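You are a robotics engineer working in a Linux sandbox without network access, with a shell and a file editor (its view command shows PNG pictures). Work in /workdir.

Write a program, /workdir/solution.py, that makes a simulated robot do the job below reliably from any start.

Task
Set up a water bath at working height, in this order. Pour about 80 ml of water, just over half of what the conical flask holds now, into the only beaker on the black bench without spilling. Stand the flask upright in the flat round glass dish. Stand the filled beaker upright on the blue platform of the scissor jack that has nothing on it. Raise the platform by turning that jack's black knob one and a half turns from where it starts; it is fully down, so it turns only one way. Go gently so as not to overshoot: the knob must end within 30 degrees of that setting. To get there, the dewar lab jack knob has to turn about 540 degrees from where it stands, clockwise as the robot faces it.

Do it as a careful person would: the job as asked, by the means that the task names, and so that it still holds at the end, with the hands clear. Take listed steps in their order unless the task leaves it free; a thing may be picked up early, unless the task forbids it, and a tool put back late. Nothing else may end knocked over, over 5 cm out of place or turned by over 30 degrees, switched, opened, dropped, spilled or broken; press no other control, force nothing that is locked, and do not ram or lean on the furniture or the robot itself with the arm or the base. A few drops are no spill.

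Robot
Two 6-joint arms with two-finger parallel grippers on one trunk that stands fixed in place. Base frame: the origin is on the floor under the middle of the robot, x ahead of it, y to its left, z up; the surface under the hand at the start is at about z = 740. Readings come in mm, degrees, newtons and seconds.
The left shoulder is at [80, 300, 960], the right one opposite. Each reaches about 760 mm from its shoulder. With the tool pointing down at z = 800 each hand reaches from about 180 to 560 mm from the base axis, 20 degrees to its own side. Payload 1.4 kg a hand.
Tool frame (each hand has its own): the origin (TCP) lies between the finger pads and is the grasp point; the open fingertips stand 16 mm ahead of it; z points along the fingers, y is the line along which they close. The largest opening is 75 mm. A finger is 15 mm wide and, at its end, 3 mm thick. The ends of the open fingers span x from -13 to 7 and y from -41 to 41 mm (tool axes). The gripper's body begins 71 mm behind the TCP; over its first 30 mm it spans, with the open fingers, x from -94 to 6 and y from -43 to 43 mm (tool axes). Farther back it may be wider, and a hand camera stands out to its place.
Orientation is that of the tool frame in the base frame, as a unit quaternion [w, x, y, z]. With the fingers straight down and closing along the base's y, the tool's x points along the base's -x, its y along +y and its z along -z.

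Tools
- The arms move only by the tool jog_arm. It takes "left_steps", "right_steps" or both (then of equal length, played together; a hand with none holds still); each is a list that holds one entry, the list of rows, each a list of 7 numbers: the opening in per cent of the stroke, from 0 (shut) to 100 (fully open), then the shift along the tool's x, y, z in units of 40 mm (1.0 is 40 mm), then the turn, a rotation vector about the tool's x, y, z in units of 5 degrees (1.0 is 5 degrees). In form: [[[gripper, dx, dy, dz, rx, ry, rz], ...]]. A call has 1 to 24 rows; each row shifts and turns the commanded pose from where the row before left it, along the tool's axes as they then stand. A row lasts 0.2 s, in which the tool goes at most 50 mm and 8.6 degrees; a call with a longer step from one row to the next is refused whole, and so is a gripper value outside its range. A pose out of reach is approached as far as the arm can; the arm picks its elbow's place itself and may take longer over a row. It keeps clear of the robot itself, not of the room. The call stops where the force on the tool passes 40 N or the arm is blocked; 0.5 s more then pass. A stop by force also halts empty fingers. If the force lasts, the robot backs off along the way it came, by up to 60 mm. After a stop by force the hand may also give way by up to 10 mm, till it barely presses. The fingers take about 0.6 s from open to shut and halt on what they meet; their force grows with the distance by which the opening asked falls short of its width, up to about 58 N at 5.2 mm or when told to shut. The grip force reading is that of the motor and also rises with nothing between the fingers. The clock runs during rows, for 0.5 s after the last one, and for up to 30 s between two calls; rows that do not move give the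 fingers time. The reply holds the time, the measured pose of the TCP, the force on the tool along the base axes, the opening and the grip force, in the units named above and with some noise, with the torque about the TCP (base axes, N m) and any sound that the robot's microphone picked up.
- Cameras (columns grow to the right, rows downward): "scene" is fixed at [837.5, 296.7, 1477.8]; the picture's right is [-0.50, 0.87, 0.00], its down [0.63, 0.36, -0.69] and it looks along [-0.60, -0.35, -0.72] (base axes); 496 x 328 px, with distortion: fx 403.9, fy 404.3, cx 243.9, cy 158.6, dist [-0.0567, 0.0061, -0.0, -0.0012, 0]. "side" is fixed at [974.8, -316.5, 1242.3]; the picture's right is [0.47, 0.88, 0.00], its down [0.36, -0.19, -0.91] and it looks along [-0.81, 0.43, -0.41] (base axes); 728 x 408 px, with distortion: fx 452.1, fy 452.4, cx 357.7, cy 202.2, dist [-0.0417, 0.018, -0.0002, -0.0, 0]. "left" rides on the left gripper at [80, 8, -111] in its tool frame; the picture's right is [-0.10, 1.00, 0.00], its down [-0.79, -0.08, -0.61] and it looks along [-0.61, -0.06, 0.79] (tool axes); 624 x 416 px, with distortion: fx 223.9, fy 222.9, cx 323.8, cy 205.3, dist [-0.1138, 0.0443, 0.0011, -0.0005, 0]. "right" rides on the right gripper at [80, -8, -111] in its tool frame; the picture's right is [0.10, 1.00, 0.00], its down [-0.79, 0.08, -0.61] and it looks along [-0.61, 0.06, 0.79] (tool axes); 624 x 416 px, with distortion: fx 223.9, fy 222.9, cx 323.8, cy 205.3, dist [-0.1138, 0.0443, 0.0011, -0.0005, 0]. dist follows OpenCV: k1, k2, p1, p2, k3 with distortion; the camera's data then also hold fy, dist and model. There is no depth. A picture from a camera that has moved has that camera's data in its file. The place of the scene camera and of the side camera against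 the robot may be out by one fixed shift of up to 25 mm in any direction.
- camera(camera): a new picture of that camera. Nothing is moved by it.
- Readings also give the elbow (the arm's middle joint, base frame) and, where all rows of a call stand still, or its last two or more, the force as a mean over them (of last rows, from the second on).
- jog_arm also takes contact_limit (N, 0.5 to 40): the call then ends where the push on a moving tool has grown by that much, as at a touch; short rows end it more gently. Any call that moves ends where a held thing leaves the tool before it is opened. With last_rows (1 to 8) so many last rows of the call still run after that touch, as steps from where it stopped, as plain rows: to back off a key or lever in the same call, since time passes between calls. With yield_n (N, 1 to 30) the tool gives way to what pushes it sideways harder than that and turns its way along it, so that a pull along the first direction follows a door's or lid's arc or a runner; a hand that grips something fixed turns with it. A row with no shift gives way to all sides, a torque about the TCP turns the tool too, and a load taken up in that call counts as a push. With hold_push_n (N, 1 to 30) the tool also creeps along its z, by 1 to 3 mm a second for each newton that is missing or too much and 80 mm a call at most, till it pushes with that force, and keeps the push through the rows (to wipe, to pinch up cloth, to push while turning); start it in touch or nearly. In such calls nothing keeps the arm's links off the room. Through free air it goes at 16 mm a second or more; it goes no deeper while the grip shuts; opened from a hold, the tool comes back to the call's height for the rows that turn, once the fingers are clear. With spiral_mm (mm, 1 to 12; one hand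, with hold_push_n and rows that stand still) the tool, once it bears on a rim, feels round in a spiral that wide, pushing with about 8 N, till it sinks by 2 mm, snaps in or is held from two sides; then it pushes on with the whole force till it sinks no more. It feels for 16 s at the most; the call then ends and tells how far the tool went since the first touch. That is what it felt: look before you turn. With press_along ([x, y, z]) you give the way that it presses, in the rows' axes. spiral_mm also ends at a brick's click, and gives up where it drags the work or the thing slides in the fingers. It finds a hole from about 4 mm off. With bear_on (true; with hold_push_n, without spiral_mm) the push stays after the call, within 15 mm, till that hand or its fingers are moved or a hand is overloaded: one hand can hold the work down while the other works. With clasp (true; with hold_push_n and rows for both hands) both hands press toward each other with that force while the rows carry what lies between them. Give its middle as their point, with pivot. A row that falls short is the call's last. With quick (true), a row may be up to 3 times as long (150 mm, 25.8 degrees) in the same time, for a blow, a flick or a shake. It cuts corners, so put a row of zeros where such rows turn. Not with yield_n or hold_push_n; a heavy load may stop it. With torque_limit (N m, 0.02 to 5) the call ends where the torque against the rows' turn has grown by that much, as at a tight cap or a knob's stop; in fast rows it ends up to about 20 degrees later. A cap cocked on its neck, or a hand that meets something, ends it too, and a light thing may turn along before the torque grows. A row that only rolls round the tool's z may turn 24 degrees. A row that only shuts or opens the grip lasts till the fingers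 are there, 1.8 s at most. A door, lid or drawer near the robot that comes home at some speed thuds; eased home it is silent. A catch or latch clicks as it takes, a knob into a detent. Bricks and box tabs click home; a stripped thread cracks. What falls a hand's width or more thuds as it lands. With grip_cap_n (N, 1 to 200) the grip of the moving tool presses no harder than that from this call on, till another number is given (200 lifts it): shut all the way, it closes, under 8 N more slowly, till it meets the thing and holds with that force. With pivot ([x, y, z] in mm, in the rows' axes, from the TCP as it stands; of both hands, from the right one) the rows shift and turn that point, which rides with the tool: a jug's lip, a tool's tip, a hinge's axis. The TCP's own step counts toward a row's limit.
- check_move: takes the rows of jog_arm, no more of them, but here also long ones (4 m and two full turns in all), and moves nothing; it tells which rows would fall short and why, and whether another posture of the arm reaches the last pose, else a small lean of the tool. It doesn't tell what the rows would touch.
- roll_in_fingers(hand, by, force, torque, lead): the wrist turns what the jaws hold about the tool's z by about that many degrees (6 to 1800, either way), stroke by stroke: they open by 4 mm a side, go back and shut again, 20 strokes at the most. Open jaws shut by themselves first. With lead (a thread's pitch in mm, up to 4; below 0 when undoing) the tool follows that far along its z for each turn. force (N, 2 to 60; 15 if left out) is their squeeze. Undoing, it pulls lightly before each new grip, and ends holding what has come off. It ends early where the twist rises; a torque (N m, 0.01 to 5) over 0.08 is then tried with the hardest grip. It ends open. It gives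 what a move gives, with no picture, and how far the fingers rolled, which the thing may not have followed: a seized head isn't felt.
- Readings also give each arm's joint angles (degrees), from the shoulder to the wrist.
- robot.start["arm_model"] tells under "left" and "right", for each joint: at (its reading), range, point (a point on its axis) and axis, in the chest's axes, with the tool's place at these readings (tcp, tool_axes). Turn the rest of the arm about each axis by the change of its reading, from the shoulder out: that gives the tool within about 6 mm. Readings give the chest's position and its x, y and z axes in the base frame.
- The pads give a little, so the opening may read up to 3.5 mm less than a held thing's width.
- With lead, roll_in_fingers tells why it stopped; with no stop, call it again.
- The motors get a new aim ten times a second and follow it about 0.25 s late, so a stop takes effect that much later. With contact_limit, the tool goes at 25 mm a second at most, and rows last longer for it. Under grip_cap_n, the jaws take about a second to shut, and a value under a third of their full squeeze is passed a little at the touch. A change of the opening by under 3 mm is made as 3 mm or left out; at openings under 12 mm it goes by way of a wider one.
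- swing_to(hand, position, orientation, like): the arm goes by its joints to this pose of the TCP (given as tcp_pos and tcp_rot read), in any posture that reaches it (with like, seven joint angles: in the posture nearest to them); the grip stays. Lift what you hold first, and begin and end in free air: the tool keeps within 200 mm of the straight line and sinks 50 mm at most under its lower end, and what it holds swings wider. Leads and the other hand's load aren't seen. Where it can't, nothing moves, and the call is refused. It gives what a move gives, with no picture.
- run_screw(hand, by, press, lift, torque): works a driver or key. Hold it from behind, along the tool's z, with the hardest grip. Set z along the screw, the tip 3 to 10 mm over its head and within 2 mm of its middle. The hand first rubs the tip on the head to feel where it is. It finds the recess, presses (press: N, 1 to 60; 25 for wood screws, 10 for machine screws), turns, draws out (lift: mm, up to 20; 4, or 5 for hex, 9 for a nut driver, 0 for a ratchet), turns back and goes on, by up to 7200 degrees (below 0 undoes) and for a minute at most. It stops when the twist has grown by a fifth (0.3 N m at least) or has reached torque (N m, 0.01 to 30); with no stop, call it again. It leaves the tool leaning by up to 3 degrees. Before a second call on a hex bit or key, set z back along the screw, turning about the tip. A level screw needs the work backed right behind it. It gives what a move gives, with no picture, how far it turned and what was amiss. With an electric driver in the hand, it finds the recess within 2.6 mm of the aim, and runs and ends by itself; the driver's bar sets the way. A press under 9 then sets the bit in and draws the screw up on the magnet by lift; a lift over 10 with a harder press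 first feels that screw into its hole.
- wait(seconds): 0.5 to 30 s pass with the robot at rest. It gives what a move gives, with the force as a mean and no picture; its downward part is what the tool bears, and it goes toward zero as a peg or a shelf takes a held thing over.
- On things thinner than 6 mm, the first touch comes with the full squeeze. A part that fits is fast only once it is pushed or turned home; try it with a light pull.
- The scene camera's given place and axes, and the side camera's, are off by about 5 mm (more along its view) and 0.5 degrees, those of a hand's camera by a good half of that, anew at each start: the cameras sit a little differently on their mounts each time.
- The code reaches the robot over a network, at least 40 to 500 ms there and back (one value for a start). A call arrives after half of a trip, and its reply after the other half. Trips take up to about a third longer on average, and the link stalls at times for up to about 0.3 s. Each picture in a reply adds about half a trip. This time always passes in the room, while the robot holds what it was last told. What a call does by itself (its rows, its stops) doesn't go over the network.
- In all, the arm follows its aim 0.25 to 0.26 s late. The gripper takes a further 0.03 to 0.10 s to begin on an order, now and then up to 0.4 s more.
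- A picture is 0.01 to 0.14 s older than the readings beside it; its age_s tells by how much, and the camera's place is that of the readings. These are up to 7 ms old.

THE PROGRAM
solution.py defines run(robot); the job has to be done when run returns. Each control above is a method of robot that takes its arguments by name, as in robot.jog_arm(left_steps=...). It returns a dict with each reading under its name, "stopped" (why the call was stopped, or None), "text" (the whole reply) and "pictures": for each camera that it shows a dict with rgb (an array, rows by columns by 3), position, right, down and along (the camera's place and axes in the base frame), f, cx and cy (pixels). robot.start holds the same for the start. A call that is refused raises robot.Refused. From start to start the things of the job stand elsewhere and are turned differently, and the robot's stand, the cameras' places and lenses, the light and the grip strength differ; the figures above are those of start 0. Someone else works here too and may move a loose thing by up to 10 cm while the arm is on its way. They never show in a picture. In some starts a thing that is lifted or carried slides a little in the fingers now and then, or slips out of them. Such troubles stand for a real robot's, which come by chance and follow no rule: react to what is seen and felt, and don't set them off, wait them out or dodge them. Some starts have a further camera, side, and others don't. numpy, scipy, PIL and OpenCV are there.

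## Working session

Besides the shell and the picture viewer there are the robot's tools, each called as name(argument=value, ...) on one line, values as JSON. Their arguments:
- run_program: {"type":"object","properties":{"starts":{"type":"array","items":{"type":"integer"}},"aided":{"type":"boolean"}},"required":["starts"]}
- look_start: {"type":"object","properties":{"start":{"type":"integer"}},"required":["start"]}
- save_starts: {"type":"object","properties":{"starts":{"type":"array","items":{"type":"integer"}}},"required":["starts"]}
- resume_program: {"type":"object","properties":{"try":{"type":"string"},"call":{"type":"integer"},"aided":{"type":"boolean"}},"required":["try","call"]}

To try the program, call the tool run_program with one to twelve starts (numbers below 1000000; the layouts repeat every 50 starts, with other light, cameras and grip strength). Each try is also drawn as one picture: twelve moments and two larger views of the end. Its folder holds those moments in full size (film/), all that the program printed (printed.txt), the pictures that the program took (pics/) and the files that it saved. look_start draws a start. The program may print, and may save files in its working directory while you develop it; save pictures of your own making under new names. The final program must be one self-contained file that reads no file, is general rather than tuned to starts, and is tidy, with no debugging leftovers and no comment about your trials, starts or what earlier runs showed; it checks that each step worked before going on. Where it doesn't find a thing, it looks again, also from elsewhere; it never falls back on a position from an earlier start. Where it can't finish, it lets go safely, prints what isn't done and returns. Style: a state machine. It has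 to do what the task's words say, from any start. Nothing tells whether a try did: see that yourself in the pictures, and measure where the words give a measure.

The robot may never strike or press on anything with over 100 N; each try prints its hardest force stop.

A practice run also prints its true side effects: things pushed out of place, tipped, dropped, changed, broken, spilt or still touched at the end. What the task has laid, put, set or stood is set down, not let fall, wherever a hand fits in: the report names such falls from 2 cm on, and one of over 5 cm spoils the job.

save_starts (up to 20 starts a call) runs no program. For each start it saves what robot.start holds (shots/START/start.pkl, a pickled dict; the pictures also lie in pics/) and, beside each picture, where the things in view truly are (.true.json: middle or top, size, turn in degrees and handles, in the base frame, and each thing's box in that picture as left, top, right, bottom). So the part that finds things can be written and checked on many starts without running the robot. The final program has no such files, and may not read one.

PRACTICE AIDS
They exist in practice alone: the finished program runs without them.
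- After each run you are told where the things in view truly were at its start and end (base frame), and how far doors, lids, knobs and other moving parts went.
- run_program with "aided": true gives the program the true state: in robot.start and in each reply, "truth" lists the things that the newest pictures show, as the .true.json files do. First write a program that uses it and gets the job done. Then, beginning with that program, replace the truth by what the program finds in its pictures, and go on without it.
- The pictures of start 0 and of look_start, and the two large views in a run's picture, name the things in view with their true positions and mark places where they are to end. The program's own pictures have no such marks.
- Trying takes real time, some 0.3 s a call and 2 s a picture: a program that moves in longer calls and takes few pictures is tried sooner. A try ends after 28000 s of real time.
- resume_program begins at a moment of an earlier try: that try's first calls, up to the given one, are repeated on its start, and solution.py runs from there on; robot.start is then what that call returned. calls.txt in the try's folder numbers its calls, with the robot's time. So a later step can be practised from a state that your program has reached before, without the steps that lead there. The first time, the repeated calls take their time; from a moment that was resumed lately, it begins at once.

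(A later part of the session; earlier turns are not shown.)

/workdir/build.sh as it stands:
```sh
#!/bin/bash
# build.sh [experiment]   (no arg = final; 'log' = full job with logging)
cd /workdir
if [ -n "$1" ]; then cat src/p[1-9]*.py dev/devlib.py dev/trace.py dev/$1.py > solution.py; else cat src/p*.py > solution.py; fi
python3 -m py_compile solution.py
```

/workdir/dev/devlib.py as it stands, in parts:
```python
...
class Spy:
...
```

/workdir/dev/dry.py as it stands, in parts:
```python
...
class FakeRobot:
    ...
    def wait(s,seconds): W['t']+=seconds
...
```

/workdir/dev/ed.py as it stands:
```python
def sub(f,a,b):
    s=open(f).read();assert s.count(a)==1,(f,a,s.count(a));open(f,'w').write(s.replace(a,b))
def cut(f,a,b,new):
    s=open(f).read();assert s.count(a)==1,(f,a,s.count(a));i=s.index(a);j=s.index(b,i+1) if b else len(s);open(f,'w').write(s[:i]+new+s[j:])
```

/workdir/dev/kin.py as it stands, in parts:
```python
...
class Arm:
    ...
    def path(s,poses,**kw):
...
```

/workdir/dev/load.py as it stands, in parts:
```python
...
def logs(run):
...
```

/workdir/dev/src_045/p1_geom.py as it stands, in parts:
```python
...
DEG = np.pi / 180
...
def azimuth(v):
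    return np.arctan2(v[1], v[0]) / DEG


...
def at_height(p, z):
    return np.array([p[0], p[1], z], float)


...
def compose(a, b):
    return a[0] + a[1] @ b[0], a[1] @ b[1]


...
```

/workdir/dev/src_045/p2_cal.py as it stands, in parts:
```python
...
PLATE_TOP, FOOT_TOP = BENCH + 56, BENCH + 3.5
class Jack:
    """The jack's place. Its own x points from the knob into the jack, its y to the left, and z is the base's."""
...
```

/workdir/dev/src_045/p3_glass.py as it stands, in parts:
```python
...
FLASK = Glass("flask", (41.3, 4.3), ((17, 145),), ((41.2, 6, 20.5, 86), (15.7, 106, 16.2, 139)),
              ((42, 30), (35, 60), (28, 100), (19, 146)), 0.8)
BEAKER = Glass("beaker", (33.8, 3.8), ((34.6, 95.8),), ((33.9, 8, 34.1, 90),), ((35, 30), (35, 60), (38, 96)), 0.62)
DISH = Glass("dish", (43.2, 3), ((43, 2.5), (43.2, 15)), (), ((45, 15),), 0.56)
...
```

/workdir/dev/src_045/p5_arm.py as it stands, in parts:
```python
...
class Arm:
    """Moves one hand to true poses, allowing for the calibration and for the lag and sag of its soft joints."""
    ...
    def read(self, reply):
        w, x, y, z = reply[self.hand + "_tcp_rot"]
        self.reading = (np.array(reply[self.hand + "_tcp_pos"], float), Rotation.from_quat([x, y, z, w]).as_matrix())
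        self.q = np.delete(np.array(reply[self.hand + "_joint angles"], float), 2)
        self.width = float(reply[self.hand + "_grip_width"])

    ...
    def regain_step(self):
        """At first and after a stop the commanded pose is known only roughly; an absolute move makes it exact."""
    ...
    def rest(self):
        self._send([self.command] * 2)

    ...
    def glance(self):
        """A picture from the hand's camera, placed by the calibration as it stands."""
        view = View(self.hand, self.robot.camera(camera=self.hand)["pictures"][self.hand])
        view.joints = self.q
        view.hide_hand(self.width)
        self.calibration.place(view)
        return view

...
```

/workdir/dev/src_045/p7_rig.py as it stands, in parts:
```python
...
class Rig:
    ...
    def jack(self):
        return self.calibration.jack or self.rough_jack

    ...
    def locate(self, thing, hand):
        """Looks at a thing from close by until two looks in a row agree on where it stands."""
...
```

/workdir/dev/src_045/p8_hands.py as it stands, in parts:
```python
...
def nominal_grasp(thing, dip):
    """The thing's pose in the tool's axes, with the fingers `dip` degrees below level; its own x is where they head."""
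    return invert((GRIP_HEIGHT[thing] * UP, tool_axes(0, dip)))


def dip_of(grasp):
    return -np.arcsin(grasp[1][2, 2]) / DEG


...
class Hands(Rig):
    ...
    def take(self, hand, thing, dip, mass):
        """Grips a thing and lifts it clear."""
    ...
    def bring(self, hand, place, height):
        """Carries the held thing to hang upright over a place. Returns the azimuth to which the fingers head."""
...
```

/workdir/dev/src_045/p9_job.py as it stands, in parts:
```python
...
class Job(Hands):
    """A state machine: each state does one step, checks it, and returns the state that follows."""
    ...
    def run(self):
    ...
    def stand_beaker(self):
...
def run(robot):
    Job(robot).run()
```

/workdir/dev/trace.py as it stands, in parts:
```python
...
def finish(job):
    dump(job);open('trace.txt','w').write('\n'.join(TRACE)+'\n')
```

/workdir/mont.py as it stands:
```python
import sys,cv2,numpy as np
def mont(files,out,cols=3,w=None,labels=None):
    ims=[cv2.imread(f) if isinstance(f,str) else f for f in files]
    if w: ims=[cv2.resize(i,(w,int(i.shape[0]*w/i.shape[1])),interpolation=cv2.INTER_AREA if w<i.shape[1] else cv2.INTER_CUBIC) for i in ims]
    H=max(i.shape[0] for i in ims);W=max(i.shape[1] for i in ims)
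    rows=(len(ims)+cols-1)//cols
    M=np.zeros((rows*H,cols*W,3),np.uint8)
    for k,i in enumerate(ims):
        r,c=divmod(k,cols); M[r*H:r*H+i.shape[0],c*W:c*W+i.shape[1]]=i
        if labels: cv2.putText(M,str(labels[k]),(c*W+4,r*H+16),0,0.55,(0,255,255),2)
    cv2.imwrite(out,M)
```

```bash
cd /workdir && cat src/p5_arm.py src/p4_knob.py
```

```text
# ---------------------------------------------------------------- moving an arm

class Trouble(Exception):
    """A step did not work."""


class Arm:
    """Moves one hand to true poses, allowing for the calibration and for the lag and sag of its soft joints."""

    STIFFNESS = np.array([80.0, 80, 80, 10, 10, 10])

    def __init__(self, robot, hand, calibration):
        self.robot, self.hand, self.calibration = robot, hand, calibration
        self.opening = 100.0
        self.sag, self.direction = np.zeros(6), np.zeros(6)
        self.thing, self.grasp, self.taken_from, self.mass, self.held_width = None, None, None, 0.0, 0.0
        self.read(robot.start)
        self.command, self.target, self.in_step = self.reading, self.q, False

    def read(self, reply):
        w, x, y, z = reply[self.hand + "_tcp_rot"]
        self.reading = (np.array(reply[self.hand + "_tcp_pos"], float), Rotation.from_quat([x, y, z, w]).as_matrix())
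        self.q = np.delete(np.array(reply[self.hand + "_joint angles"], float), 2)
        self.width = float(reply[self.hand + "_grip_width"])

    @property
    def pose(self):
        """Where the tool truly is."""
        p0, R0 = forward(self.hand, self.q)
        p, R = self.calibration.true_pose(self.hand, self.q)
        return p + R @ R0.T @ (self.reading[0] - p0), R @ R0.T @ self.reading[1]

    @property
    def load_pose(self):
        """Where the held thing truly is."""
        return compose(self.pose, self.grasp)

    @property
    def load_balls(self):
        return None if self.thing is None else balls_at(self.thing.balls(), self.grasp)

    @property
    def aim(self):
        """The true pose that the tool was last sent to."""
        return self.calibration.true_pose(self.hand, self.target)

    def joints(self, pose):
        q = self.calibration.joints_for(self.hand, pose)
        if joint_margin(q) < -6:
            raise Trouble("a pose is out of the %s arm's reach" % self.hand)
        return np.clip(q, JOINT_LOW + 1, JOINT_HIGH - 1)

    def lag(self, q):
        """Degrees by which friction holds each joint back; the shoulder's grows with the reach."""
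        reach = np.hypot(*(forward(self.hand, q)[0] - arm_root(self.hand))[:2])
        return np.array([0.18, max(0.2, (reach - 90) / 480), 0.42, 0.27, 0.25, 0.27])

    def droop(self, q):
        """Degrees by which the load pulls each joint off its command."""
        if not self.mass:
            return np.zeros(6)
        centre = (self.grasp[0] + 45 * self.grasp[1][:, 2], np.eye(3))
        heights = np.array([compose(forward(self.hand, q + d), centre)[0][2] for d in np.vstack([np.zeros(6), np.eye(6)])])
        return -9.81e-3 * self.mass * (heights[1:] - heights[0]) / DEG ** 2 / self.STIFFNESS

    def _command_for(self, q):
        moving = abs(q - self.target) > 0.04
        self.direction = np.where(moving, np.sign(q - self.target), self.direction)
        self.target = q
        command = q + self.sag + self.lag(q) * self.direction - self.droop(q)
        return forward(self.hand, np.clip(command, JOINT_LOW + 0.3, JOINT_HIGH - 0.3))

    def _send(self, commands):
        """Plays commanded poses as rows, rounded as the robot rounds them. Returns why it stopped, or None."""
        rows = []
        for command in commands:
            for pose in between(self.command, command, 48, 8.4):
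                shift, axes = compose(invert(self.command), pose)
                shift, twist = shift.round(1), turn_of(axes).round(2)
                rows.append([self.opening, *(shift / 40), *(twist / 5)])
                self.command = compose(self.command, (shift, turn(twist)))
        for k in range(0, len(rows), 24):
            steps = [[[float(x) for x in row] for row in rows[k:k + 24]]]
            reply = self.robot.jog_arm(**{self.hand + "_steps": steps})
            self.read(reply)
            stop = reply["stopped"] or ("out of reach" if "hand out of reach" in reply["text"] else None)
            if stop:
                self.command, self.target, self.direction = self.reading, self.q, np.zeros(6)
                self.in_step = False
                return stop
        return None

    def regain_step(self):
        """At first and after a stop the commanded pose is known only roughly; an absolute move makes it exact."""
        if self.in_step:
            return
        x, y, z, w = Rotation.from_matrix(self.command[1]).as_quat()
        try:
            reply = self.robot.swing_to(hand=self.hand, position=self.command[0].tolist(), orientation=[w, x, y, z],
                                        like=np.insert(self.q, 2, 0).tolist())
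        except self.robot.Refused:
            return
        self.read(reply)
        self.in_step = not reply["stopped"]

    def lead(self, poses):
        """One row for each true pose."""
        stop = self.follow_joints([self.joints(pose) for pose in poses])
        if stop:
            raise Trouble("the %s arm was stopped: %s" % (self.hand, stop))

    def follow_joints(self, path):
        return self._send([self._command_for(q) for q in path])

    def move(self, pose, step=20.0, angle=5.0):
        """Straight line to a true pose."""
        self.lead(smooth([self.aim, pose], step, angle))

    def rest(self):
        self._send([self.command] * 2)

    def bear(self, mass):
        """Takes up a weight (kg), or hands it over to what the thing stands on, without moving the tool."""
        commands, sag = [], self.sag
        for share, self.mass in zip(np.linspace(1, 0, 6), np.linspace(self.mass, mass, 6)):
            self.sag, self.direction = sag * share, self.direction * share
            commands.append(self._command_for(self.target))
        self._send(commands[1:])

    def relax(self):
        """Stops pressing and bearing: commands the pose that the tool has."""
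        self.sag, self.direction, self.mass = np.zeros(6), np.zeros(6), 0.0
        self.target = self.joints(self.pose)
        self._send(between(self.command, self._command_for(self.target), 3, 1))

    def grip(self, width):
        self.opening = float(np.clip(width / 0.75, 0, 100))
        self.rest()

    def settle(self, tolerance=2.0, tries=2):
        """Works the joints through their friction until the tool is at its aim, within so many mm and degrees."""
        pose = self.aim
        goal = self.joints(pose)
        for _ in range(tries):
            p, R = self.pose
            if np.linalg.norm(p - pose[0]) + np.linalg.norm(turn_of(R.T @ pose[1])) < tolerance:
                return
            miss = goal - self.joints(self.pose)
            wanted = abs(miss) > 0.06
            self.sag = self.sag + wanted * (miss - (goal - self.target))
            self.direction = np.where(wanted, np.sign(miss), self.direction)
            self.target = np.where(wanted, goal, self.target)
            self._send([self._command_for(self.target)] * 2)

    def glance(self):
        """A picture from the hand's camera, placed by the calibration as it stands."""
        view = View(self.hand, self.robot.camera(camera=self.hand)["pictures"][self.hand])
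        view.joints = self.q
        view.hide_hand(self.width)
        self.calibration.place(view)
        return view

    def look(self, spread=0.3):
        """A picture taken at rest; where it shows the jack, it also improves the calibration."""
        self.rest()
        view = self.glance()
        self.calibration.add(view, spread)
        return view


# ---------------------------------------------------------------- the knob

KNOB_X, KNOB_Z, KNOB_RISE = -125.5, BENCH + 28, 6.7 / 540
KNOB_FACE, LOBES = -133.0, 7


def lobe_phase(view, jack, height):
    """Fits the dark star of the knob's face: (a lobe's angle clockwise from straight up, match from 0 to 1)."""
    cell, half = 0.5, 36.0
    face = plan_grid((0, 0), half, cell, 0)
    right, up = face[..., 0], face[..., 1]
    grey = sample(view.layer("grey"), view.project(jack.to_base(np.stack([KNOB_FACE + 0 * up, -right, height + up], -1))))
    radius, angle = np.hypot(right, up), np.arctan2(right, up)
    dark = np.percentile(grey[radius < 20], 40)
    light = np.clip((grey - dark) / (0.25 * dark), 0, 1).astype(np.float32)
    inner, best = slice(12, -12), (0.0, -1.0)
    for phase in np.arange(0, 360 / LOBES, 1.0):
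        beyond = (radius - 22 - 2 * np.cos(LOBES * (angle - phase * DEG)))[inner, inner]
        edge = (beyond * np.exp(-(beyond / 3) ** 2)).astype(np.float32)
        edge = np.maximum(edge, 0) / edge[edge > 0].sum() - np.minimum(edge, 0) / edge[edge < 0].sum()
        match = float(cv2.matchTemplate(light, edge, cv2.TM_CCORR).max())
        if match > best[1]:
            best = (phase, match)
    return best
```

```bash
cd /workdir && cat dev/devlib.py | head -50; cat > dev/t164.py <<'EOF'
exec(open('/workdir/dev/load.py').read())
D=logs('046_start164')
for r in D['q']:
    if 325<r['t']<347:
        b=[(t['centre'],t['tilt']) for t in r['truth'] or [] if t['name']=='lab beaker']
        print(round(r['t'],1),{k:(np.round(v,1).tolist() if not isinstance(v,(str,dict,type(None))) else v) for k,v in r.items() if k not in('truth','t')},b)
EOF
python3 dev/t164.py | cut -c1-420
```

```text
import pickle,time
LOG=[];LAST=[{}];QLOG=[];LAST=[{}];TAG=['']
np.set_printoptions(precision=2,suppress=True,linewidth=170)
_look=Arm.glance
def look(self,*a,**k):
    v=_look(self,*a,**k);c=copy.copy(v);c.layers={};c.free=np.packbits(c.free);c.rgb=cv2.imencode('.png',c.rgb)[1];LOG.append(dict(tag=TAG[0],v=c,truth=LAST[0].get('truth'),t=LAST[0]['time_s'],pose=self.pose,width=self.width,grasp=self.grasp if self.thing else None,thing=self.thing and self.thing.name));return v
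Arm.glance=look
_look2=Arm.look
def look2(self,*a,**k):
    v=_look2(self,*a,**k);l=LOG[-1];l['v'].p,l['v'].R,l['v'].slack=v.p,v.R,v.slack;l['pose']=self.pose;j=self.calibration.jack;l['jack']=j and (*j.origin[:2],j.yaw);return v
Arm.look=look2
_read0=Arm.read
def read0(self,reply):
    _read0(self,reply);self.reply=reply;self.force=np.array(reply.get(self.hand+'_mean force',reply[self.hand+'_contact_force']),float)
Arm.read=read0
_send=Arm._send
def send(self,commands,**k):
    r=_send(self,commands,**k)
    QLOG.append(dict(tag=TAG[0],hand=self.hand,cmd=inverse(self.hand,self.command),q=self.q,target=self.target,dir=self.direction,sag=self.sag,n=len(commands),force=self.force,t=self.reply['time_s'],width=self.width,truth=self.reply.get('truth'),pose=self.pose,stopped=r,grasp=self.grasp if self.thing else None,mass=self.mass,aim=self.aim,gf=self.reply.get(self.hand+'_gripper_force')));return r
Arm._send=send
def dump(rig):
    out=[]
    for l in LOG:
        out.append({**l,'v':l['v'].__dict__})
    j=rig.jack
    pickle.dump(dict(views=out,q=QLOG,jack=(*j.origin[:2],j.yaw),errors=rig.calibration.errors),open('log.pkl','wb'))
NAMES=(('flask','conical flask'),('beaker','lab beaker'),('dish','petri dish'))
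def truth(r,name): return next((t for t in r.get('truth',[]) if t['name']==name),None)
def true_jack(robot):
    J=truth(robot.start,'dewar lab jack top');return Jack(J['top'][0],J['top'][1],J['yaw']+90)
def true_places(rig,r):
    tj=true_jack(rig.robot);o={}
    for k,n in NAMES:
        t=truth(r,n)
        if t: o[k]=at_height(rig.jack.to_base(tj.to_own(np.array(t['centre'])+(2*heading(t['yaw']) if k=='beaker' else 0))),BENCH)
    return o
def tell(rig,tag,h='right'):
    a=rig.arms[h];r=a.reply;o=[]
    for t in r.get('truth',[]):
        if t['name'] in('conical flask','lab beaker','petri dish'): o.append((t['name'][:7],t['centre'],t['tilt']))
        if t['name']=='dewar lab jack knob': o.append(('knob',t['now']))
    print(tag,'t',r['time_s'],'err',a.pose[0]-a.aim[0],'dq',a.q-a.target,'w',a.width,'F',a.force,o)
class Spy:
    def __init__(s,r): s.r=r;s.start=r.start;s.Refused=r.Refused
    def __getattr__(s,n):
        f=getattr(s.r,n)
        def g(**k):
            r=f(**k);LAST[0]={**LAST[0],**r};return rTraceback (most recent call last):
  File "/workdir/dev/t164.py", line 6, in <module>
    print(round(r['t'],1),{k:(np.round(v,1).tolist() if not isinstance(v,(str,dict,type(None))) else v) for k,v in r.items() if k not in('truth','t')},b)
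                              ~~~~~~~~^^^^^
    return _wrapfunc(a, 'round', decimals=decimals, out=out)
    return _wrapit(obj, method, *args, **kwds)
    conv = _array_converter(obj)
ValueError: setting an array element with a sequence. The requested array has an inhomogeneous shape after 2 dimensions. The detected shape was (2, 3) + inhomogeneous part.
```

View /workdir/runs/046_start164/film.png

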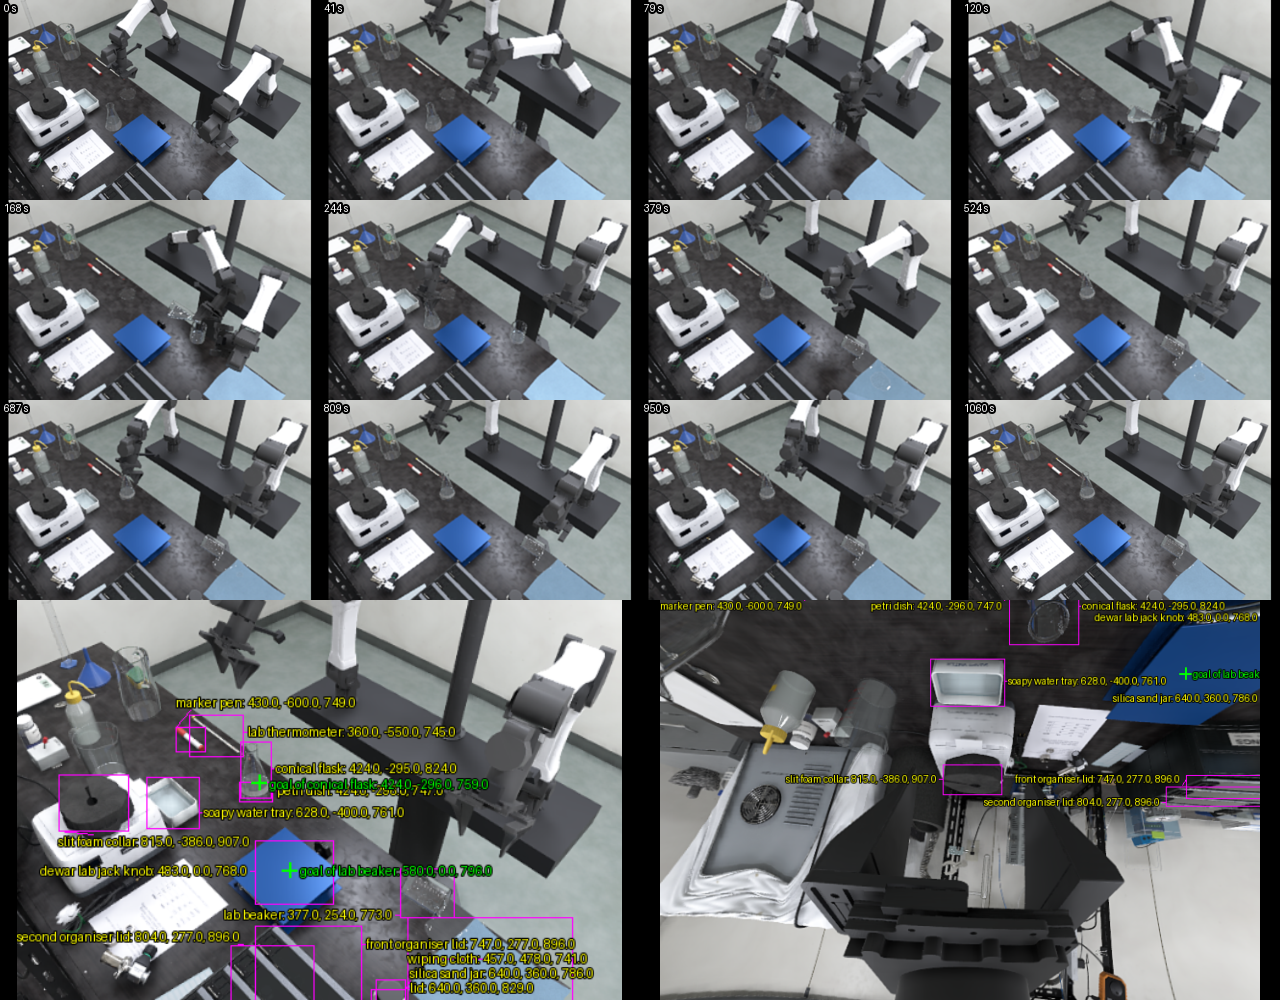

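```bash
cd /workdir && cat > dev/t164.py <<'EOF'
exec(open('/workdir/dev/load.py').read())
D=logs('046_start164')
for r in D['q']:
    if 318<r['t']<347 and r['hand']=='left':
        b=[(t['centre'],t['tilt']) for t in r['truth'] or [] if t['name']=='lab beaker']
        R=r['pose'][1]
        print(round(r['t'],1),r['tag'].split('/')[-1],r['n'],r['pose'][0].round(0),'az %.0f dip %.0f'%(azimuth(R[:,2]),-np.arcsin(R[2,2])/DEG),'w',r['width'],'gf',r['gf'],b,r['stopped'] and 'STOP')
EOF
python3 dev/t164.py | cut -c1-220
cat > dev/slips.py <<'EOF'
exec(open('/workdir/dev/load.py').read())
import subprocess
for f in subprocess.run("grep -l 'left the tool' /workdir/runs/0[3-9]*/trace.txt",shell=True,capture_output=True,text=True).stdout.split():
    d=os.path.dirname(f)
    if not os.path.exists(d+'/log.pkl'): continue
    Q=pickle.load(open(d+'/log.pkl','rb'))['q']
    for i,r in enumerate(Q):
        if r['stopped'] and 'left the tool' in r['stopped']:
            p=[x for x in Q[:i] if x['hand']==r['hand']][-1]
            if r['grasp'] is None: continue
            name='lab beaker' if p['width']>55 else 'conical flask'
            f0,f1=compose(p['pose'],r['grasp']),compose(r['pose'],r['grasp'])
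            after=next(([(t['centre'],t['tilt']) for t in x['truth'] if t['name']==name] for x in Q[i:] if x['t']>r['t']+15 and any(t['name']==name for t in x['truth'] or [])),None)
            print(os.path.basename(d),name[:7],r['tag'].split('/')[0],r['tag'].split('/')[-1],r['stopped'][8:17],'from',f0[0].round(0),'at',f1[0].round(0),'tilt %.0f'%(np.arccos(f1[1][2,2])/DEG),'dip %.0f'%dip_of(r['grasp']),'w',r['width'],after)
EOF
python3 dev/slips.py
```

```text
319.6 close_in 6 [343. 200. 818.] az -64 dip 45 w 74.9 gf 0.1 [([377.0, 164.0, 787.0], 0)] None
320.6 close_in 2 [343. 200. 817.] az -65 dip 45 w 74.9 gf 0.2 [([377.0, 164.0, 787.0], 0)] None
322.5 close_in 5 [349. 191. 809.] az -64 dip 35 w 74.9 gf 0.0 [([377.0, 164.0, 788.0], 0)] None
323.6 close_in 2 [349. 190. 810.] az -64 dip 35 w 74.9 gf 0.0 [([377.0, 164.0, 787.0], 0)] None
325.8 close_in 8 [362. 164. 790.] az -64 dip 35 w 74.9 gf 0.1 [([377.0, 164.0, 787.0], 0)] None
327.1 take 2 [362. 163. 790.] az -64 dip 35 w 68.0 gf 51.7 [([376.0, 163.0, 788.0], 0)] None
328.7 take 5 [363. 164. 790.] az -64 dip 35 w 68.0 gf 52.2 [([377.0, 163.0, 788.0], 0)] None
330.8 take 7 [363. 164. 818.] az -64 dip 35 w 68.0 gf 52.1 [([376.0, 163.0, 815.0], 0)] None
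331.8 check_grip 2 [363. 163. 818.] az -64 dip 35 w 68.0 gf 51.5 [([376.0, 163.0, 815.0], 0)] None
334.8 carry 27 [391. 146. 881.] az -60 dip 34 w 0.0 gf 37.8 [([373.0, 253.0, 774.0], 89)] STOP
335.8 free_hand 2 [392. 146. 881.] az -60 dip 34 w 0.0 gf 37.9 [([376.0, 254.0, 773.0], 89)] None
337.4 free_hand 5 [392. 146. 882.] az -60 dip 34 w 0.0 gf 38.2 [([377.0, 254.0, 773.0], 89)] None
338.9 free_hand 2 [391. 145. 882.] az -60 dip 34 w 74.5 gf 0.0 [([377.0, 254.0, 773.0], 89)] None
341.7 free_hand 11 [368. 188. 917.] az -59 dip 34 w 74.5 gf 0.1 [([377.0, 254.0, 773.0], 89)] None
346.5 recover 11 [ 408.  352. 1071.] az 10 dip 59 w 74.5 gf 0.1 [([377.0, 254.0, 773.0], 89)] None
043_start147 conical pour carry in row 9  from [ 575. -194.  768.] at [ 573. -162.  864.] tilt 5 dip 15 w 0.0 [([567.0, -174.0, 812.0], 0)]
044_start107 conical stand_flask carry in row 8  from [ 590. -290.  765.] at [ 566. -316.  809.] tilt 2 dip 55 w 0.0 [([585.0, -292.0, 812.0], 0)]
045_start155 conical pour carry in row 12 from [ 468. -229.  768.] at [ 493. -185.  849.] tilt 5 dip 15 w 0.0 [([517.0, -164.0, 812.0], 0)]
046_start156 conical pour take in row 7  from [ 571. -275.  740.] at [ 585. -274.  788.] tilt 4 dip 15 w 0.0 [([565.0, -272.0, 812.0], 0)]
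046_start161 conical stand_flask carry in row 14 from [ 544. -219.  766.] at [ 461. -307.  808.] tilt 1 dip 55 w 0.0 [([486.0, -271.0, 812.0], 0)]
046_start163 conical stand_flask carry in row 6  from [ 592. -128.  766.] at [ 598. -133.  813.] tilt 1 dip 53 w 0.0 [([604.0, -126.0, 812.0], 0)]
046_start164 lab bea stand_beaker carry in row 8  from [366. 160. 768.] at [395. 143. 831.] tilt 7 dip 41 w 0.0 [([377.0, 254.0, 773.0], 89)]
```

```bash
cd /workdir && grep -H -E '^[0-9]+ \w+ !!' runs/0[34]*/trace.txt | grep -E "slid|slip|left the" | sed -E 's/runs.//; s/.trace.txt//; s/Trouble//' | cut -c1-110; cat dev/e8.py dev/log.py; tail -n +50 dev/devlib.py; awk 'NR>=195 && NR<=215' runs/046_start164/calls.txt | cut -c1-140; grep -n -E " 30[5-9]\.| 31[0-9]\." runs/046_start164/calls.txt | cut -c1-100 | head
```

```text
030_start131:94 aim_at_dish !! ('the flask has slid in the fingers')
031_start131:213 take !! ('the flask has slid in the fingers')
032_start127:352 stand_flask !! ('the flask has slid in the fingers')
033_start112:244 stand_flask !! ('the flask has slid in the fingers')
033_start127:105 arrange !! ('the beaker has slid in the fingers')
033_start127:541 stand_beaker !! ('the beaker has slid in the fingers')
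039_start124:400 stand_beaker !! ('the beaker has slid in the fingers')
043_start145:248 stand_flask !! ('the flask has slid in the fingers')
043_start147:119 pour !! ('the right arm was stopped: stopped in row 9 (right hand): the held thing left the t
043_start147:202 pour !! ('the flask has slid in the fingers')
044_start107:298 stand_flask !! ('the right arm was stopped: stopped in row 8 (right hand): the held thing lef
044_start109:447 stand_beaker !! ('the beaker has slid in the fingers')
044_start149:90 arrange !! ('the beaker has slid in the fingers')
045_start154:237 stand_flask !! ('the flask has slid in the fingers')
045_start155:115 pour !! ('the right arm was stopped: stopped in row 12 (right hand): the held thing left the 
046_start156:96 pour !! ('the right arm was stopped: stopped in row 7 (right hand): the held thing left the to
046_start161:262 stand_flask !! ('the right arm was stopped: stopped in row 14 (right hand): the held thing le
046_start162:240 stand_flask !! ('the flask has slid in the fingers')
046_start163:310 stand_flask !! ('the right arm was stopped: stopped in row 6 (right hand): the held thing lef
046_start163:375 stand_flask !! ('the flask has slid in the fingers')
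046_start164:335 stand_beaker !! ('the left arm was stopped: stopped in row 8 (left hand): the held thing left
def run(robot):
    job=JOB[0]=Job(Spy(robot))
    try:
        az=0;job.prepare();h=job.pourer;arm=job.arms[h];job.locate(DISH,h)
        def T():
            return np.array(tv('conical flask','centre')),np.array(tv('petri dish','centre')),tv('conical flask','tilt')
        for e in ((0,0),(0,3),(-3,0),(3,0),(0,-3)):
          try:
            if job.places[FLASK][2]>BENCH: job.lift_flask_off()();job.locate(DISH,h)
            job.take(h,FLASK,55,.26);job.dish_offset=np.zeros(3)
            d=job.aim_at_dish(h);d0=T()[1];az=job.plan_grip(h,FLASK,d+IN_DISH*UP,arm.grasp)[0];t0=LAST[0]['time_s']
            job.seat_flask(h,d+rot_z(az)@[*e,0])
            arm.glance();f,d1,tilt=T()
            print(e,'t',t0,'flask-dish',((f-d1)@rot_z(az)).round(),'tilt',tilt,'dish moved',((d1-d0)@rot_z(az))[:2].round(),flush=True)
            job.check_flask()
          except Trouble as x: print(x,(job.dish_offset@rot_z(az)).round(1));job.recover()
    except Exception as e: print(repr(e))
    finally: finish(job)
def run(robot):
    job=JOB[0]=Job(Spy(robot))
    try: job.run()
    finally: finish(job)
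            r=f(**k);LAST[0]={**LAST[0],**r};return r
        return g
195 281.6 s jog_arm
196 282.5 s jog_arm
197 283.3 s jog_arm
198 284.1 s jog_arm
199 285.0 s jog_arm
200 285.8 s jog_arm
201 286.6 s jog_arm
202 287.5 s jog_arm
203 288.4 s jog_arm
204 289.3 s jog_arm
205 290.1 s jog_arm
206 291.0 s jog_arm
207 291.8 s jog_arm
208 292.6 s jog_arm
209 293.9 s jog_arm
210 295.1 s jog_arm
211 298.4 s jog_arm
212 299.8 s jog_arm
213 300.9 s jog_arm
214 301.0 s camera
215 303.7 s jog_arm
218:218 308.2 s jog_arm
219:219 310.8 s jog_arm
220:220 311.9 s jog_arm
221:221 312.0 s camera
222:222 313.4 s jog_arm
223:223 316.3 s jog_arm
224:224 317.4 s jog_arm
225:225 317.5 s camera
226:226 319.6 s jog_arm
```

```bash
cd /workdir && sed -n '/^class Calibration/,/def merit/p' src/p2_cal.py | head -60; python3 - <<'EOF'
import pickle,numpy as np
D=pickle.load(open('/workdir/runs/046_start164/log.pkl','rb'))
print(D['jack'],{k:np.round(v,4).tolist() for k,v in D['errors'].items()})
EOF
```

```text
class Calibration:
    """Where the hands and their cameras truly are, fitted to the jack's edges in all pictures so far.

    Per arm: six joint offsets, a shift and turn of its root, and a shift and turn of the camera on its mount.
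    Each picture has a little slack of its own on top of that.
    """

    SPREAD = np.r_[0.7, 0.7, 0.7, 2.2, 2.2, 2.2, 5, 3, 2, 0.3, 0.4, 0.3, 2, 2, 2, 0.3, 0.3, 0.3]
    SLACK = np.r_[0.7, 0.7, 0.7, 0.13, 0.13, 0.13]

    def __init__(self, jack=None):
        self.errors = {hand: np.zeros(18) for hand in SIDE}
        self.jack, self.views = jack, []

    def merit(self):
(np.float64(568.3735986514076), np.float64(2.1307232141288), np.float64(0.12103116323872945)) {'left': [-0.3235, 0.6653, 1.5447, 1.8313, 0.5306, -6.0652, 3.9743, -4.9103, 4.1766, 0.8785, -0.5128, 0.0275, 1.5242, 1.7202, -1.8928, -0.2002, 0.0726, 0.0264], 'right': [0.4328, 0.7434, 0.5951, 0.3228, 1.8538, -1.6972, -3.9908, 4.9473, 4.4297, -0.5151, -0.1048, 0.0909, -3.0711, 0.0634, -0.2944, 0.007, 0.0943, -0.023]}
```

```bash
cd /workdir && python3 - <<'EOF'
import pickle,numpy as np
D=pickle.load(open('/workdir/runs/046_start164/log.pkl','rb'))
open('/workdir/dev/e12.py','w').write('''
SHUT=0
_grip=Arm.grip
def grip(self,w): _grip(self,SHUT if w==0 else w)
Arm.grip=grip
def run(robot):
    job=JOB[0]=Job(Spy(robot))
    c=job.calibration;c.jack=Jack(*%r);c.errors={k:np.array(v) for k,v in %r.items()};c.add=lambda v,s:None
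    job.ceiling=None;job.poured=76;job.places={FLASK:np.array([416.,-297,751.5]),DISH:np.array([416.,-297,740]),BEAKER:np.array([364.,164.5,740])}
    a=job.arms['left']
    try:
        for x in job.arms.values(): x.regain_step()
        job.stand_beaker()
    except Trouble as e:
        print(e);robot.wait(seconds=1);a.glance()
    finally:
        for r in QLOG[-7:]: print(round(r['t'],1),r['tag'].split('/')[-1],r['pose'][0].round(0),'w',r['width'],'gf',r['gf'],[(t['centre'],t['tilt']) for t in r['truth'] or [] if t['name']=='lab beaker'])
        finish(job)
'''%(tuple(map(float,D['jack'])),{k:np.round(v,4).tolist() for k,v in D['errors'].items()}))
EOF
./build.sh e12
```

```text
(no output)
```

resume_program(try="046_start164", call=218, aided=true)

```text
start 164: the program ran to its end; ended at 356 s after 34 calls; force stops 0; side effects: dewar jack was pushed out of place; picture: runs/047_start164/film.png
truly, at the start (base frame, mm): conical flask middle [611.0, -181.0, 812.0], turned 119.0 degrees; lab beaker middle [377.0, 164.0, 787.0], turned -134.0 degrees; petri dish middle [421.0, -295.0, 747.0], turned -109.0 degrees; dewar lab jack top top [580.0, 0.0, 796.0], turned -90.0 degrees; dewar lab jack knob middle [483.0, 0.0, 768.0], turned to -0.0 degrees (shut 0.0, open 5040.0); wiping cloth middle [457.0, 478.0, 741.0], its own corners [[334.0, 604.0, 741.0], [330.0, 365.0, 741.0], [571.0, 358.0, 741.0], [576.0, 597.0, 741.0]], 100% lying open; lid middle [640.0, 360.0, 829.0], turned -90.0 degrees; silica sand jar middle [640.0, 360.0, 786.0], turned -90.0 degrees; soapy water tray middle [628.0, -400.0, 761.0], turned -90.0 degrees; lab thermometer middle [360.0, -550.0, 745.0], turned -90.0 degrees; silica gel jar middle [640.0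, 440.0, 786.0], turned -90.0 degrees; marker pen middle [430.0, -600.0, 749.0], turned -90.0 degrees; dewar lab jack thrust collar middle [490.0, 0.0, 768.0], slid to -0.0 (shut -2.0, open 70.0); front organiser lid middle [747.0, 277.0, 896.0], turned to -0.0 degrees (shut 0.0, open 100.0); dewar lab jack lower inner arm middle [536.0, 0.0, 764.0], turned to -0.0 degrees (shut -2.0, open 62.0); dewar lab jack upper inner arm middle [548.0, 0.0, 779.0], turned to -0.0 degrees (shut -2.0, open 62.0)
truly, at the end (base frame, mm): conical flask middle [424.0, -295.0, 824.0], turned 105.0 degrees; lab beaker middle [528.0, 28.0, 787.0], turned -118.0 degrees; petri dish middle [424.0, -296.0, 747.0], turned -111.0 degrees; dewar lab jack top top [679.0, -42.0, 796.0], turned -91.0 degrees; dewar lab jack knob middle [582.0, -40.0, 768.0], turned to -0.0 degrees (shut 0.0, open 5040.0); dewar lab jack thrust collar middle [590.0, -40.0, 768.0], slid to -0.0 (shut -2.0, open 70.0); dewar lab jack upper inner arm middle [648.0, -42.0, 779.0], turned to -0.0 degrees (shut -2.0, open 62.0); dewar lab jack lower inner arm middle [636.0, -41.0, 764.0], turned to -0.0 degrees (shut -2.0, open 62.0); dewar lab jack platform middle [679.0, -42.0, 793.0], slid to -0.0 (shut 0.0, open 126.0); dewar lab jack middle [679.0, -42.0, 748.0], turned -91.0 degrees; dewar lab jack upper outer arm middle [711.0, -43.0, 779.0], turned to -0.0 degrees (shut -2.0, open 62.0); dewar lab jack lower outer arm middle [723.0, -43.0, 764.0], turned to -0.0 degrees (shut -2.0, open 62.0); front organiser lid middle [747.0, 277.0, 896.0], turned to -0.0 degrees (shut 0.0, open 100.0); lid middle [640.0, 360.0, 829.0], turned -90.0 degrees; silica sand jar middle [640.0, 360.0, 786.0], turned -90.0 degrees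; second organiser lid middle [804.0, 277.0, 896.0], turned to -0.0 degrees (shut 0.0, open 100.0)
truly, parts that move: dewar lab jack knob turns from 0 (shut) to 5040 (open) degrees: -0 at the start, -0 to -0 on the way, -0 at the end; dewar lab jack thrust collar slides from -2 (shut) to 70 (open) mm: -0 at the start, -0 to -0 on the way, -0 at the end; front organiser lid turns from 0 (shut) to 100 (open) degrees: -0 at the start, -0 to -0 on the way, -0 at the end; dewar lab jack lower inner arm turns from -2 (shut) to 62 (open) degrees: -0 at the start, -0 to -0 on the way, -0 at the end; dewar lab jack upper inner arm turns from -2 (shut) to 62 (open) degrees: -0 at the start, -0 to -0 on the way, -0 at the end; dewar lab jack platform slides from 0 (shut) to 126 (open) mm: -0 at the start, -0 to -0 on the way, -0 at the end; dewar lab jack upper outer arm turns from -2 (shut) to 62 (open) degrees: -0 at the start, -0 to -0 on the way, -0 at the end; dewar lab jack lower outer arm turns from -2 (shut) to 62 (open) degrees: -0 at the start, -0 to -0 on the way, -0 at the end
346.6 lower [568.   3. 858.] w 70.7 gf 51.4 [([563.0, 7.0, 822.0], 33)]
347.6 lower [569.   4. 861.] w 70.7 gf 50.6 [([563.0, 6.0, 822.0], 33)]
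349.7 touch_down [571.   1. 858.] w 70.7 gf 51.9 [([564.0, 5.0, 823.0], 36)]
350.7 touch_down [572.  -0. 858.] w 70.7 gf 51.7 [([565.0, 4.0, 823.0], 37)]
351.9 let_go [569.   1. 854.] w 70.7 gf 51.8 [([561.0, 6.0, 818.0], 39)]
353.0 let_go [569.   2. 853.] w 74.9 gf 0.0 [([526.0, 31.0, 790.0], 4)]
356.2 let_go [513.  35. 891.] w 74.9 gf 0.0 [([528.0, 28.0, 787.0], 0)]
```

```bash
cd /workdir
cat runs/047_start164/trace.txt | cut -c1-200; sed -i "s/046_start164/'+sys.argv[1]+'/; s/logs(''+sys.argv\[1\]+'')/logs(sys.argv[1])/; s/318<r\['t'\]<347/325<r['t']<400/" dev/t164.py; python3 dev/t164.py 047_start164 | cut -c1-160; grep -A12 "slid" runs/044_start149/trace.txt | head -0; grep -B4 "beaker has slid" runs/044_start149/trace.txt runs/044_start109/trace.txt runs/039_start124/trace.txt| grep -E "FIT|check_grip" | cut -c1-170
```

```text
    314 spot ['beaker'] -> [361.75 165.25 740.  ] 
  314 locate ['beaker', 'left'] -> [361.75 165.25 740.  ] 
      319 spot ['beaker'] -> [360.   166.25 740.  ] 
    336 FIT beaker foot shift [-5.  -1.   1.6] ddip -6.0 m 0.87 true tilt 0
    336 FIT beaker foot shift [-11.7  -1.  -33.9] ddip -8.0 m 0.13 true tilt 0
    336 check_grip ['left'] ->  [(68.4, np.float64(29.0))]
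  336 take ['left', 'beaker', 35] -> None [(68.4, np.float64(29.0))]
    344 FIT beaker foot shift [-2.6  0.  -1.5] ddip -3.0 m 0.22 true tilt 35
    344 FIT beaker foot shift [ -0.    0.  -34.5] ddip 0.0 m 0.25 true tilt 35
      351 touch_down ['left'] -> 810.1502297645691 
    351 lower ['left'] -> False 
    356 let_go ['left'] -> None [('conical', [424.0, -295.0, 824.0], 1), ('lab bea', [528.0, 28.0, 787.0], 0), ('petri d', [424.0, -296.0, 747.0], 0)]
  356 stand ['left'] -> None 
356 stand_beaker [] -> check_beaker 
325.1 close_in 2 [348. 192. 810.] az -64 dip 35 w 74.9 gf 0.0 [([377.0, 164.0, 787.0], 0)] None
327.3 close_in 8 [361. 165. 791.] az -64 dip 34 w 74.9 gf 0.1 [([377.0, 164.0, 787.0], 0)] None
328.4 close_in 2 [363. 166. 791.] az -64 dip 35 w 74.9 gf 0.1 [([377.0, 164.0, 787.0], 0)] None
329.4 close_in 2 [359. 167. 789.] az -64 dip 35 w 74.9 gf 0.0 [([377.0, 164.0, 787.0], 0)] None
331.1 take 2 [359. 168. 789.] az -63 dip 35 w 68.4 gf 51.8 [([376.0, 164.0, 788.0], 0)] None
332.8 take 5 [359. 168. 789.] az -63 dip 35 w 68.4 gf 52.2 [([376.0, 164.0, 788.0], 0)] None
334.8 take 7 [360. 169. 817.] az -64 dip 35 w 68.4 gf 52.3 [([376.0, 164.0, 815.0], 0)] None
335.9 check_grip 2 [360. 169. 817.] az -64 dip 35 w 68.4 gf 52.2 [([376.0, 164.0, 815.0], 0)] None
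342.6 carry 26 [555.  10. 857.] az -31 dip 33 w 70.7 gf 50.8 [([550.0, 15.0, 821.0], 35)] None
343.7 lower 2 [555.  10. 857.] az -31 dip 33 w 70.7 gf 51.2 [([550.0, 15.0, 821.0], 35)] None
345.6 lower 5 [558.   8. 857.] az -31 dip 32 w 70.7 gf 51.5 [([552.0, 13.0, 822.0], 36)] None
346.6 lower 2 [568.   3. 858.] az -30 dip 29 w 70.7 gf 51.4 [([563.0, 7.0, 822.0], 33)] None
347.6 lower 2 [569.   4. 861.] az -31 dip 29 w 70.7 gf 50.6 [([563.0, 6.0, 822.0], 33)] None
349.7 touch_down 7 [571.   1. 858.] az -30 dip 27 w 70.7 gf 51.9 [([564.0, 5.0, 823.0], 36)] None
350.7 touch_down 2 [572.  -0. 858.] az -30 dip 27 w 70.7 gf 51.7 [([565.0, 4.0, 823.0], 37)] None
351.9 let_go 3 [569.   1. 854.] az -31 dip 28 w 70.7 gf 51.8 [([561.0, 6.0, 818.0], 39)] None
353.0 let_go 2 [569.   2. 853.] az -31 dip 28 w 74.9 gf 0.0 [([526.0, 31.0, 790.0], 4)] None
356.2 let_go 13 [513.  35. 891.] az -31 dip 27 w 74.9 gf 0.0 [([528.0, 28.0, 787.0], 0)] None
runs/044_start149/trace.txt-    90 FIT beaker foot shift [1.5 1.  7.5] ddip 2.0 m 0.28 true tilt 0
runs/044_start149/trace.txt-    90 FIT beaker foot shift [  2.7   0.  -27. ] ddip 2.0 m 0.99 true tilt 0
runs/044_start149/trace.txt:    90 check_grip !! Trouble('the beaker has slid in the fingers')
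runs/044_start109/trace.txt-    447 FIT beaker foot shift [-5.6 -1.  -2.6] ddip -6.0 m 0.37 true tilt 1
runs/044_start109/trace.txt-    447 FIT beaker foot shift [ -5.7  -1.  -31.2] ddip -4.0 m 1.11 true tilt 1
runs/044_start109/trace.txt:    447 check_grip !! Trouble('the beaker has slid in the fingers')
runs/039_start124/trace.txt-    400 FIT beaker foot shift [-3.1 -1.   4.6] ddip -4.0 m 0.80 true tilt 2
runs/039_start124/trace.txt-    400 FIT beaker foot shift [ -4.8  -1.  -19.3] ddip -4.0 m 1.13 true tilt 2
runs/039_start124/trace.txt:    400 check_grip !! Trouble('the beaker has slid in the fingers')
```

```bash
cd /workdir && sed -i 's/^SHUT=0/SHUT=66/' dev/e12.py && python3 - <<'EOF'
exec(open('/workdir/dev/ed.py').read())
sub('dev/e12.py',"        job.stand_beaker()\n","""        job.locate(BEAKER,'left');job.take('left',BEAKER,35,.166);a.grasp=nominal_grasp(BEAKER,35)
        job.bring('left',at_height(job.jack.origin,PLATE_TOP),48);a.rest();robot.wait(seconds=1);a.rest()
""")
sub('dev/e12.py','QLOG[-7:]','QLOG[-5:]')
EOF
./build.sh e12
```

```text
(no output)
```

resume_program(try="046_start164", call=218, aided=true)

```text
start 164: the program ran to its end; ended at 343 s after 24 calls; force stops 0; side effects: beaker a is still touched; picture: runs/048_start164/film.png
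truly, at the start (base frame, mm): conical flask middle [611.0, -181.0, 812.0], turned 119.0 degrees; lab beaker middle [377.0, 164.0, 787.0], turned -134.0 degrees; petri dish middle [421.0, -295.0, 747.0], turned -109.0 degrees; dewar lab jack top top [580.0, 0.0, 796.0], turned -90.0 degrees; dewar lab jack knob middle [483.0, 0.0, 768.0], turned to -0.0 degrees (shut 0.0, open 5040.0); wiping cloth middle [457.0, 478.0, 741.0], its own corners [[334.0, 604.0, 741.0], [330.0, 365.0, 741.0], [571.0, 358.0, 741.0], [576.0, 597.0, 741.0]], 100% lying open; lid middle [640.0, 360.0, 829.0], turned -90.0 degrees; silica sand jar middle [640.0, 360.0, 786.0], turned -90.0 degrees; soapy water tray middle [628.0, -400.0, 761.0], turned -90.0 degrees; lab thermometer middle [360.0, -550.0, 745.0], turned -90.0 degrees; silica gel jar middle [640.0, 440.0, 786.0], turned -90.0 degrees; marker pen middle [430.0, -600.0, 749.0], turned -90.0 degrees; dewar lab jack thrust collar middle [490.0, 0.0, 768.0], slid to -0.0 (shut -2.0, open 70.0); front organiser lid middle [747.0, 277.0, 896.0], turned to -0.0 degrees (shut 0.0, open 100.0); dewar lab jack lower inner arm middle [536.0, 0.0, 764.0], turned to -0.0 degrees (shut -2.0, open 62.0); dewar lab jack upper inner arm middle [548.0, 0.0, 779.0], turned to -0.0 degrees (shut -2.0, open 62.0)
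truly, at the end (base frame, mm): conical flask middle [424.0, -295.0, 824.0], turned 105.0 degrees; lab beaker middle [574.0, 3.0, 889.0], turned -103.0 degrees; petri dish middle [424.0, -296.0, 747.0], turned -111.0 degrees; dewar lab jack top top [580.0, 0.0, 796.0], turned -90.0 degrees; dewar lab jack knob middle [483.0, 0.0, 768.0], turned to -0.0 degrees (shut 0.0, open 5040.0); dewar lab jack platform middle [580.0, 0.0, 793.0], slid to -0.0 (shut 0.0, open 126.0); dewar lab jack upper inner arm middle [548.0, 0.0, 779.0], turned to -0.0 degrees (shut -2.0, open 62.0); dewar lab jack upper outer arm middle [612.0, 0.0, 779.0], turned to -0.0 degrees (shut -2.0, open 62.0); dewar lab jack lower inner arm middle [536.0, 0.0, 764.0], turned to -0.0 degrees (shut -2.0, open 62.0); dewar lab jack lower outer arm middle [624.0, 0.0, 764.0], turned to -0.0 degrees (shut -2.0, open 62.0); dewar lab jack middle [580.0, 0.0, 748.0], turned -90.0 degrees; dewar lab jack thrust collar middle [490.0, 0.0, 768.0], slid to -0.0 (shut -2.0, open 70.0); front organiser lid middle [747.0, 277.0, 896.0], turned to -0.0 degrees (shut 0.0, open 100.0); method sheet middle [834.0, -146.0, 740.0], its own corners [[707.0, -53.0, 740.0], [705.0, -235.0, 740.0], [962.0, -239.0, 740.0], [964.0, -57.0, 740.0]], 100% lying open; second organiser lid middle [804.0, 277.0, 896.0], turned to -0.0 degrees (shut 0.0, open 100.0); spare valve knob middle [903.0, -68.0, 755.0], turned to -0.0 degrees (shut 0.0, open 180.0)
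truly, parts that move: dewar lab jack knob turns from 0 (shut) to 5040 (open) degrees: -0 at the start, -0 to -0 on the way, -0 at the end; dewar lab jack thrust collar slides from -2 (shut) to 70 (open) mm: -0 at the start, -0 to -0 on the way, -0 at the end; front organiser lid turns from 0 (shut) to 100 (open) degrees: -0 at the start, -0 to -0 on the way, -0 at the end; dewar lab jack lower inner arm turns from -2 (shut) to 62 (open) degrees: -0 at the start, -0 to -0 on the way, -0 at the end; dewar lab jack upper inner arm turns from -2 (shut) to 62 (open) degrees: -0 at the start, -0 to -0 on the way, -0 at the end; second organiser lid turns from 0 (shut) to 100 (open) degrees: -0 at the start, -0 to -0 on the way, -0 at the end; dewar lab jack platform slides from 0 (shut) to 126 (open) mm: -0 at the start, -0 to -0 on the way, -0 at the end; dewar lab jack upper outer arm turns from -2 (shut) to 62 (open) degrees: -0 at the start, -0 to -0 on the way, -0 at the end
331.2 take [360. 167. 817.] w 68.8 gf 20.5 [([376.0, 164.0, 815.0], 0)]
332.3 check_grip [360. 166. 817.] w 68.8 gf 20.8 [([376.0, 164.0, 815.0], 0)]
339.4 carry [569.   3. 892.] w 68.4 gf 17.7 [([574.0, 3.0, 889.0], 1)]
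340.4  [569.   3. 892.] w 68.4 gf 17.6 [([574.0, 3.0, 889.0], 1)]
343.1  [569.   3. 892.] w 68.4 gf 16.9 [([574.0, 3.0, 889.0], 1)]
```

```bash
cd /workdir && sed -i 's/^SHUT=66/SHUT=0/' dev/e12.py && ./build.sh e12
```

```text
(no output)
```

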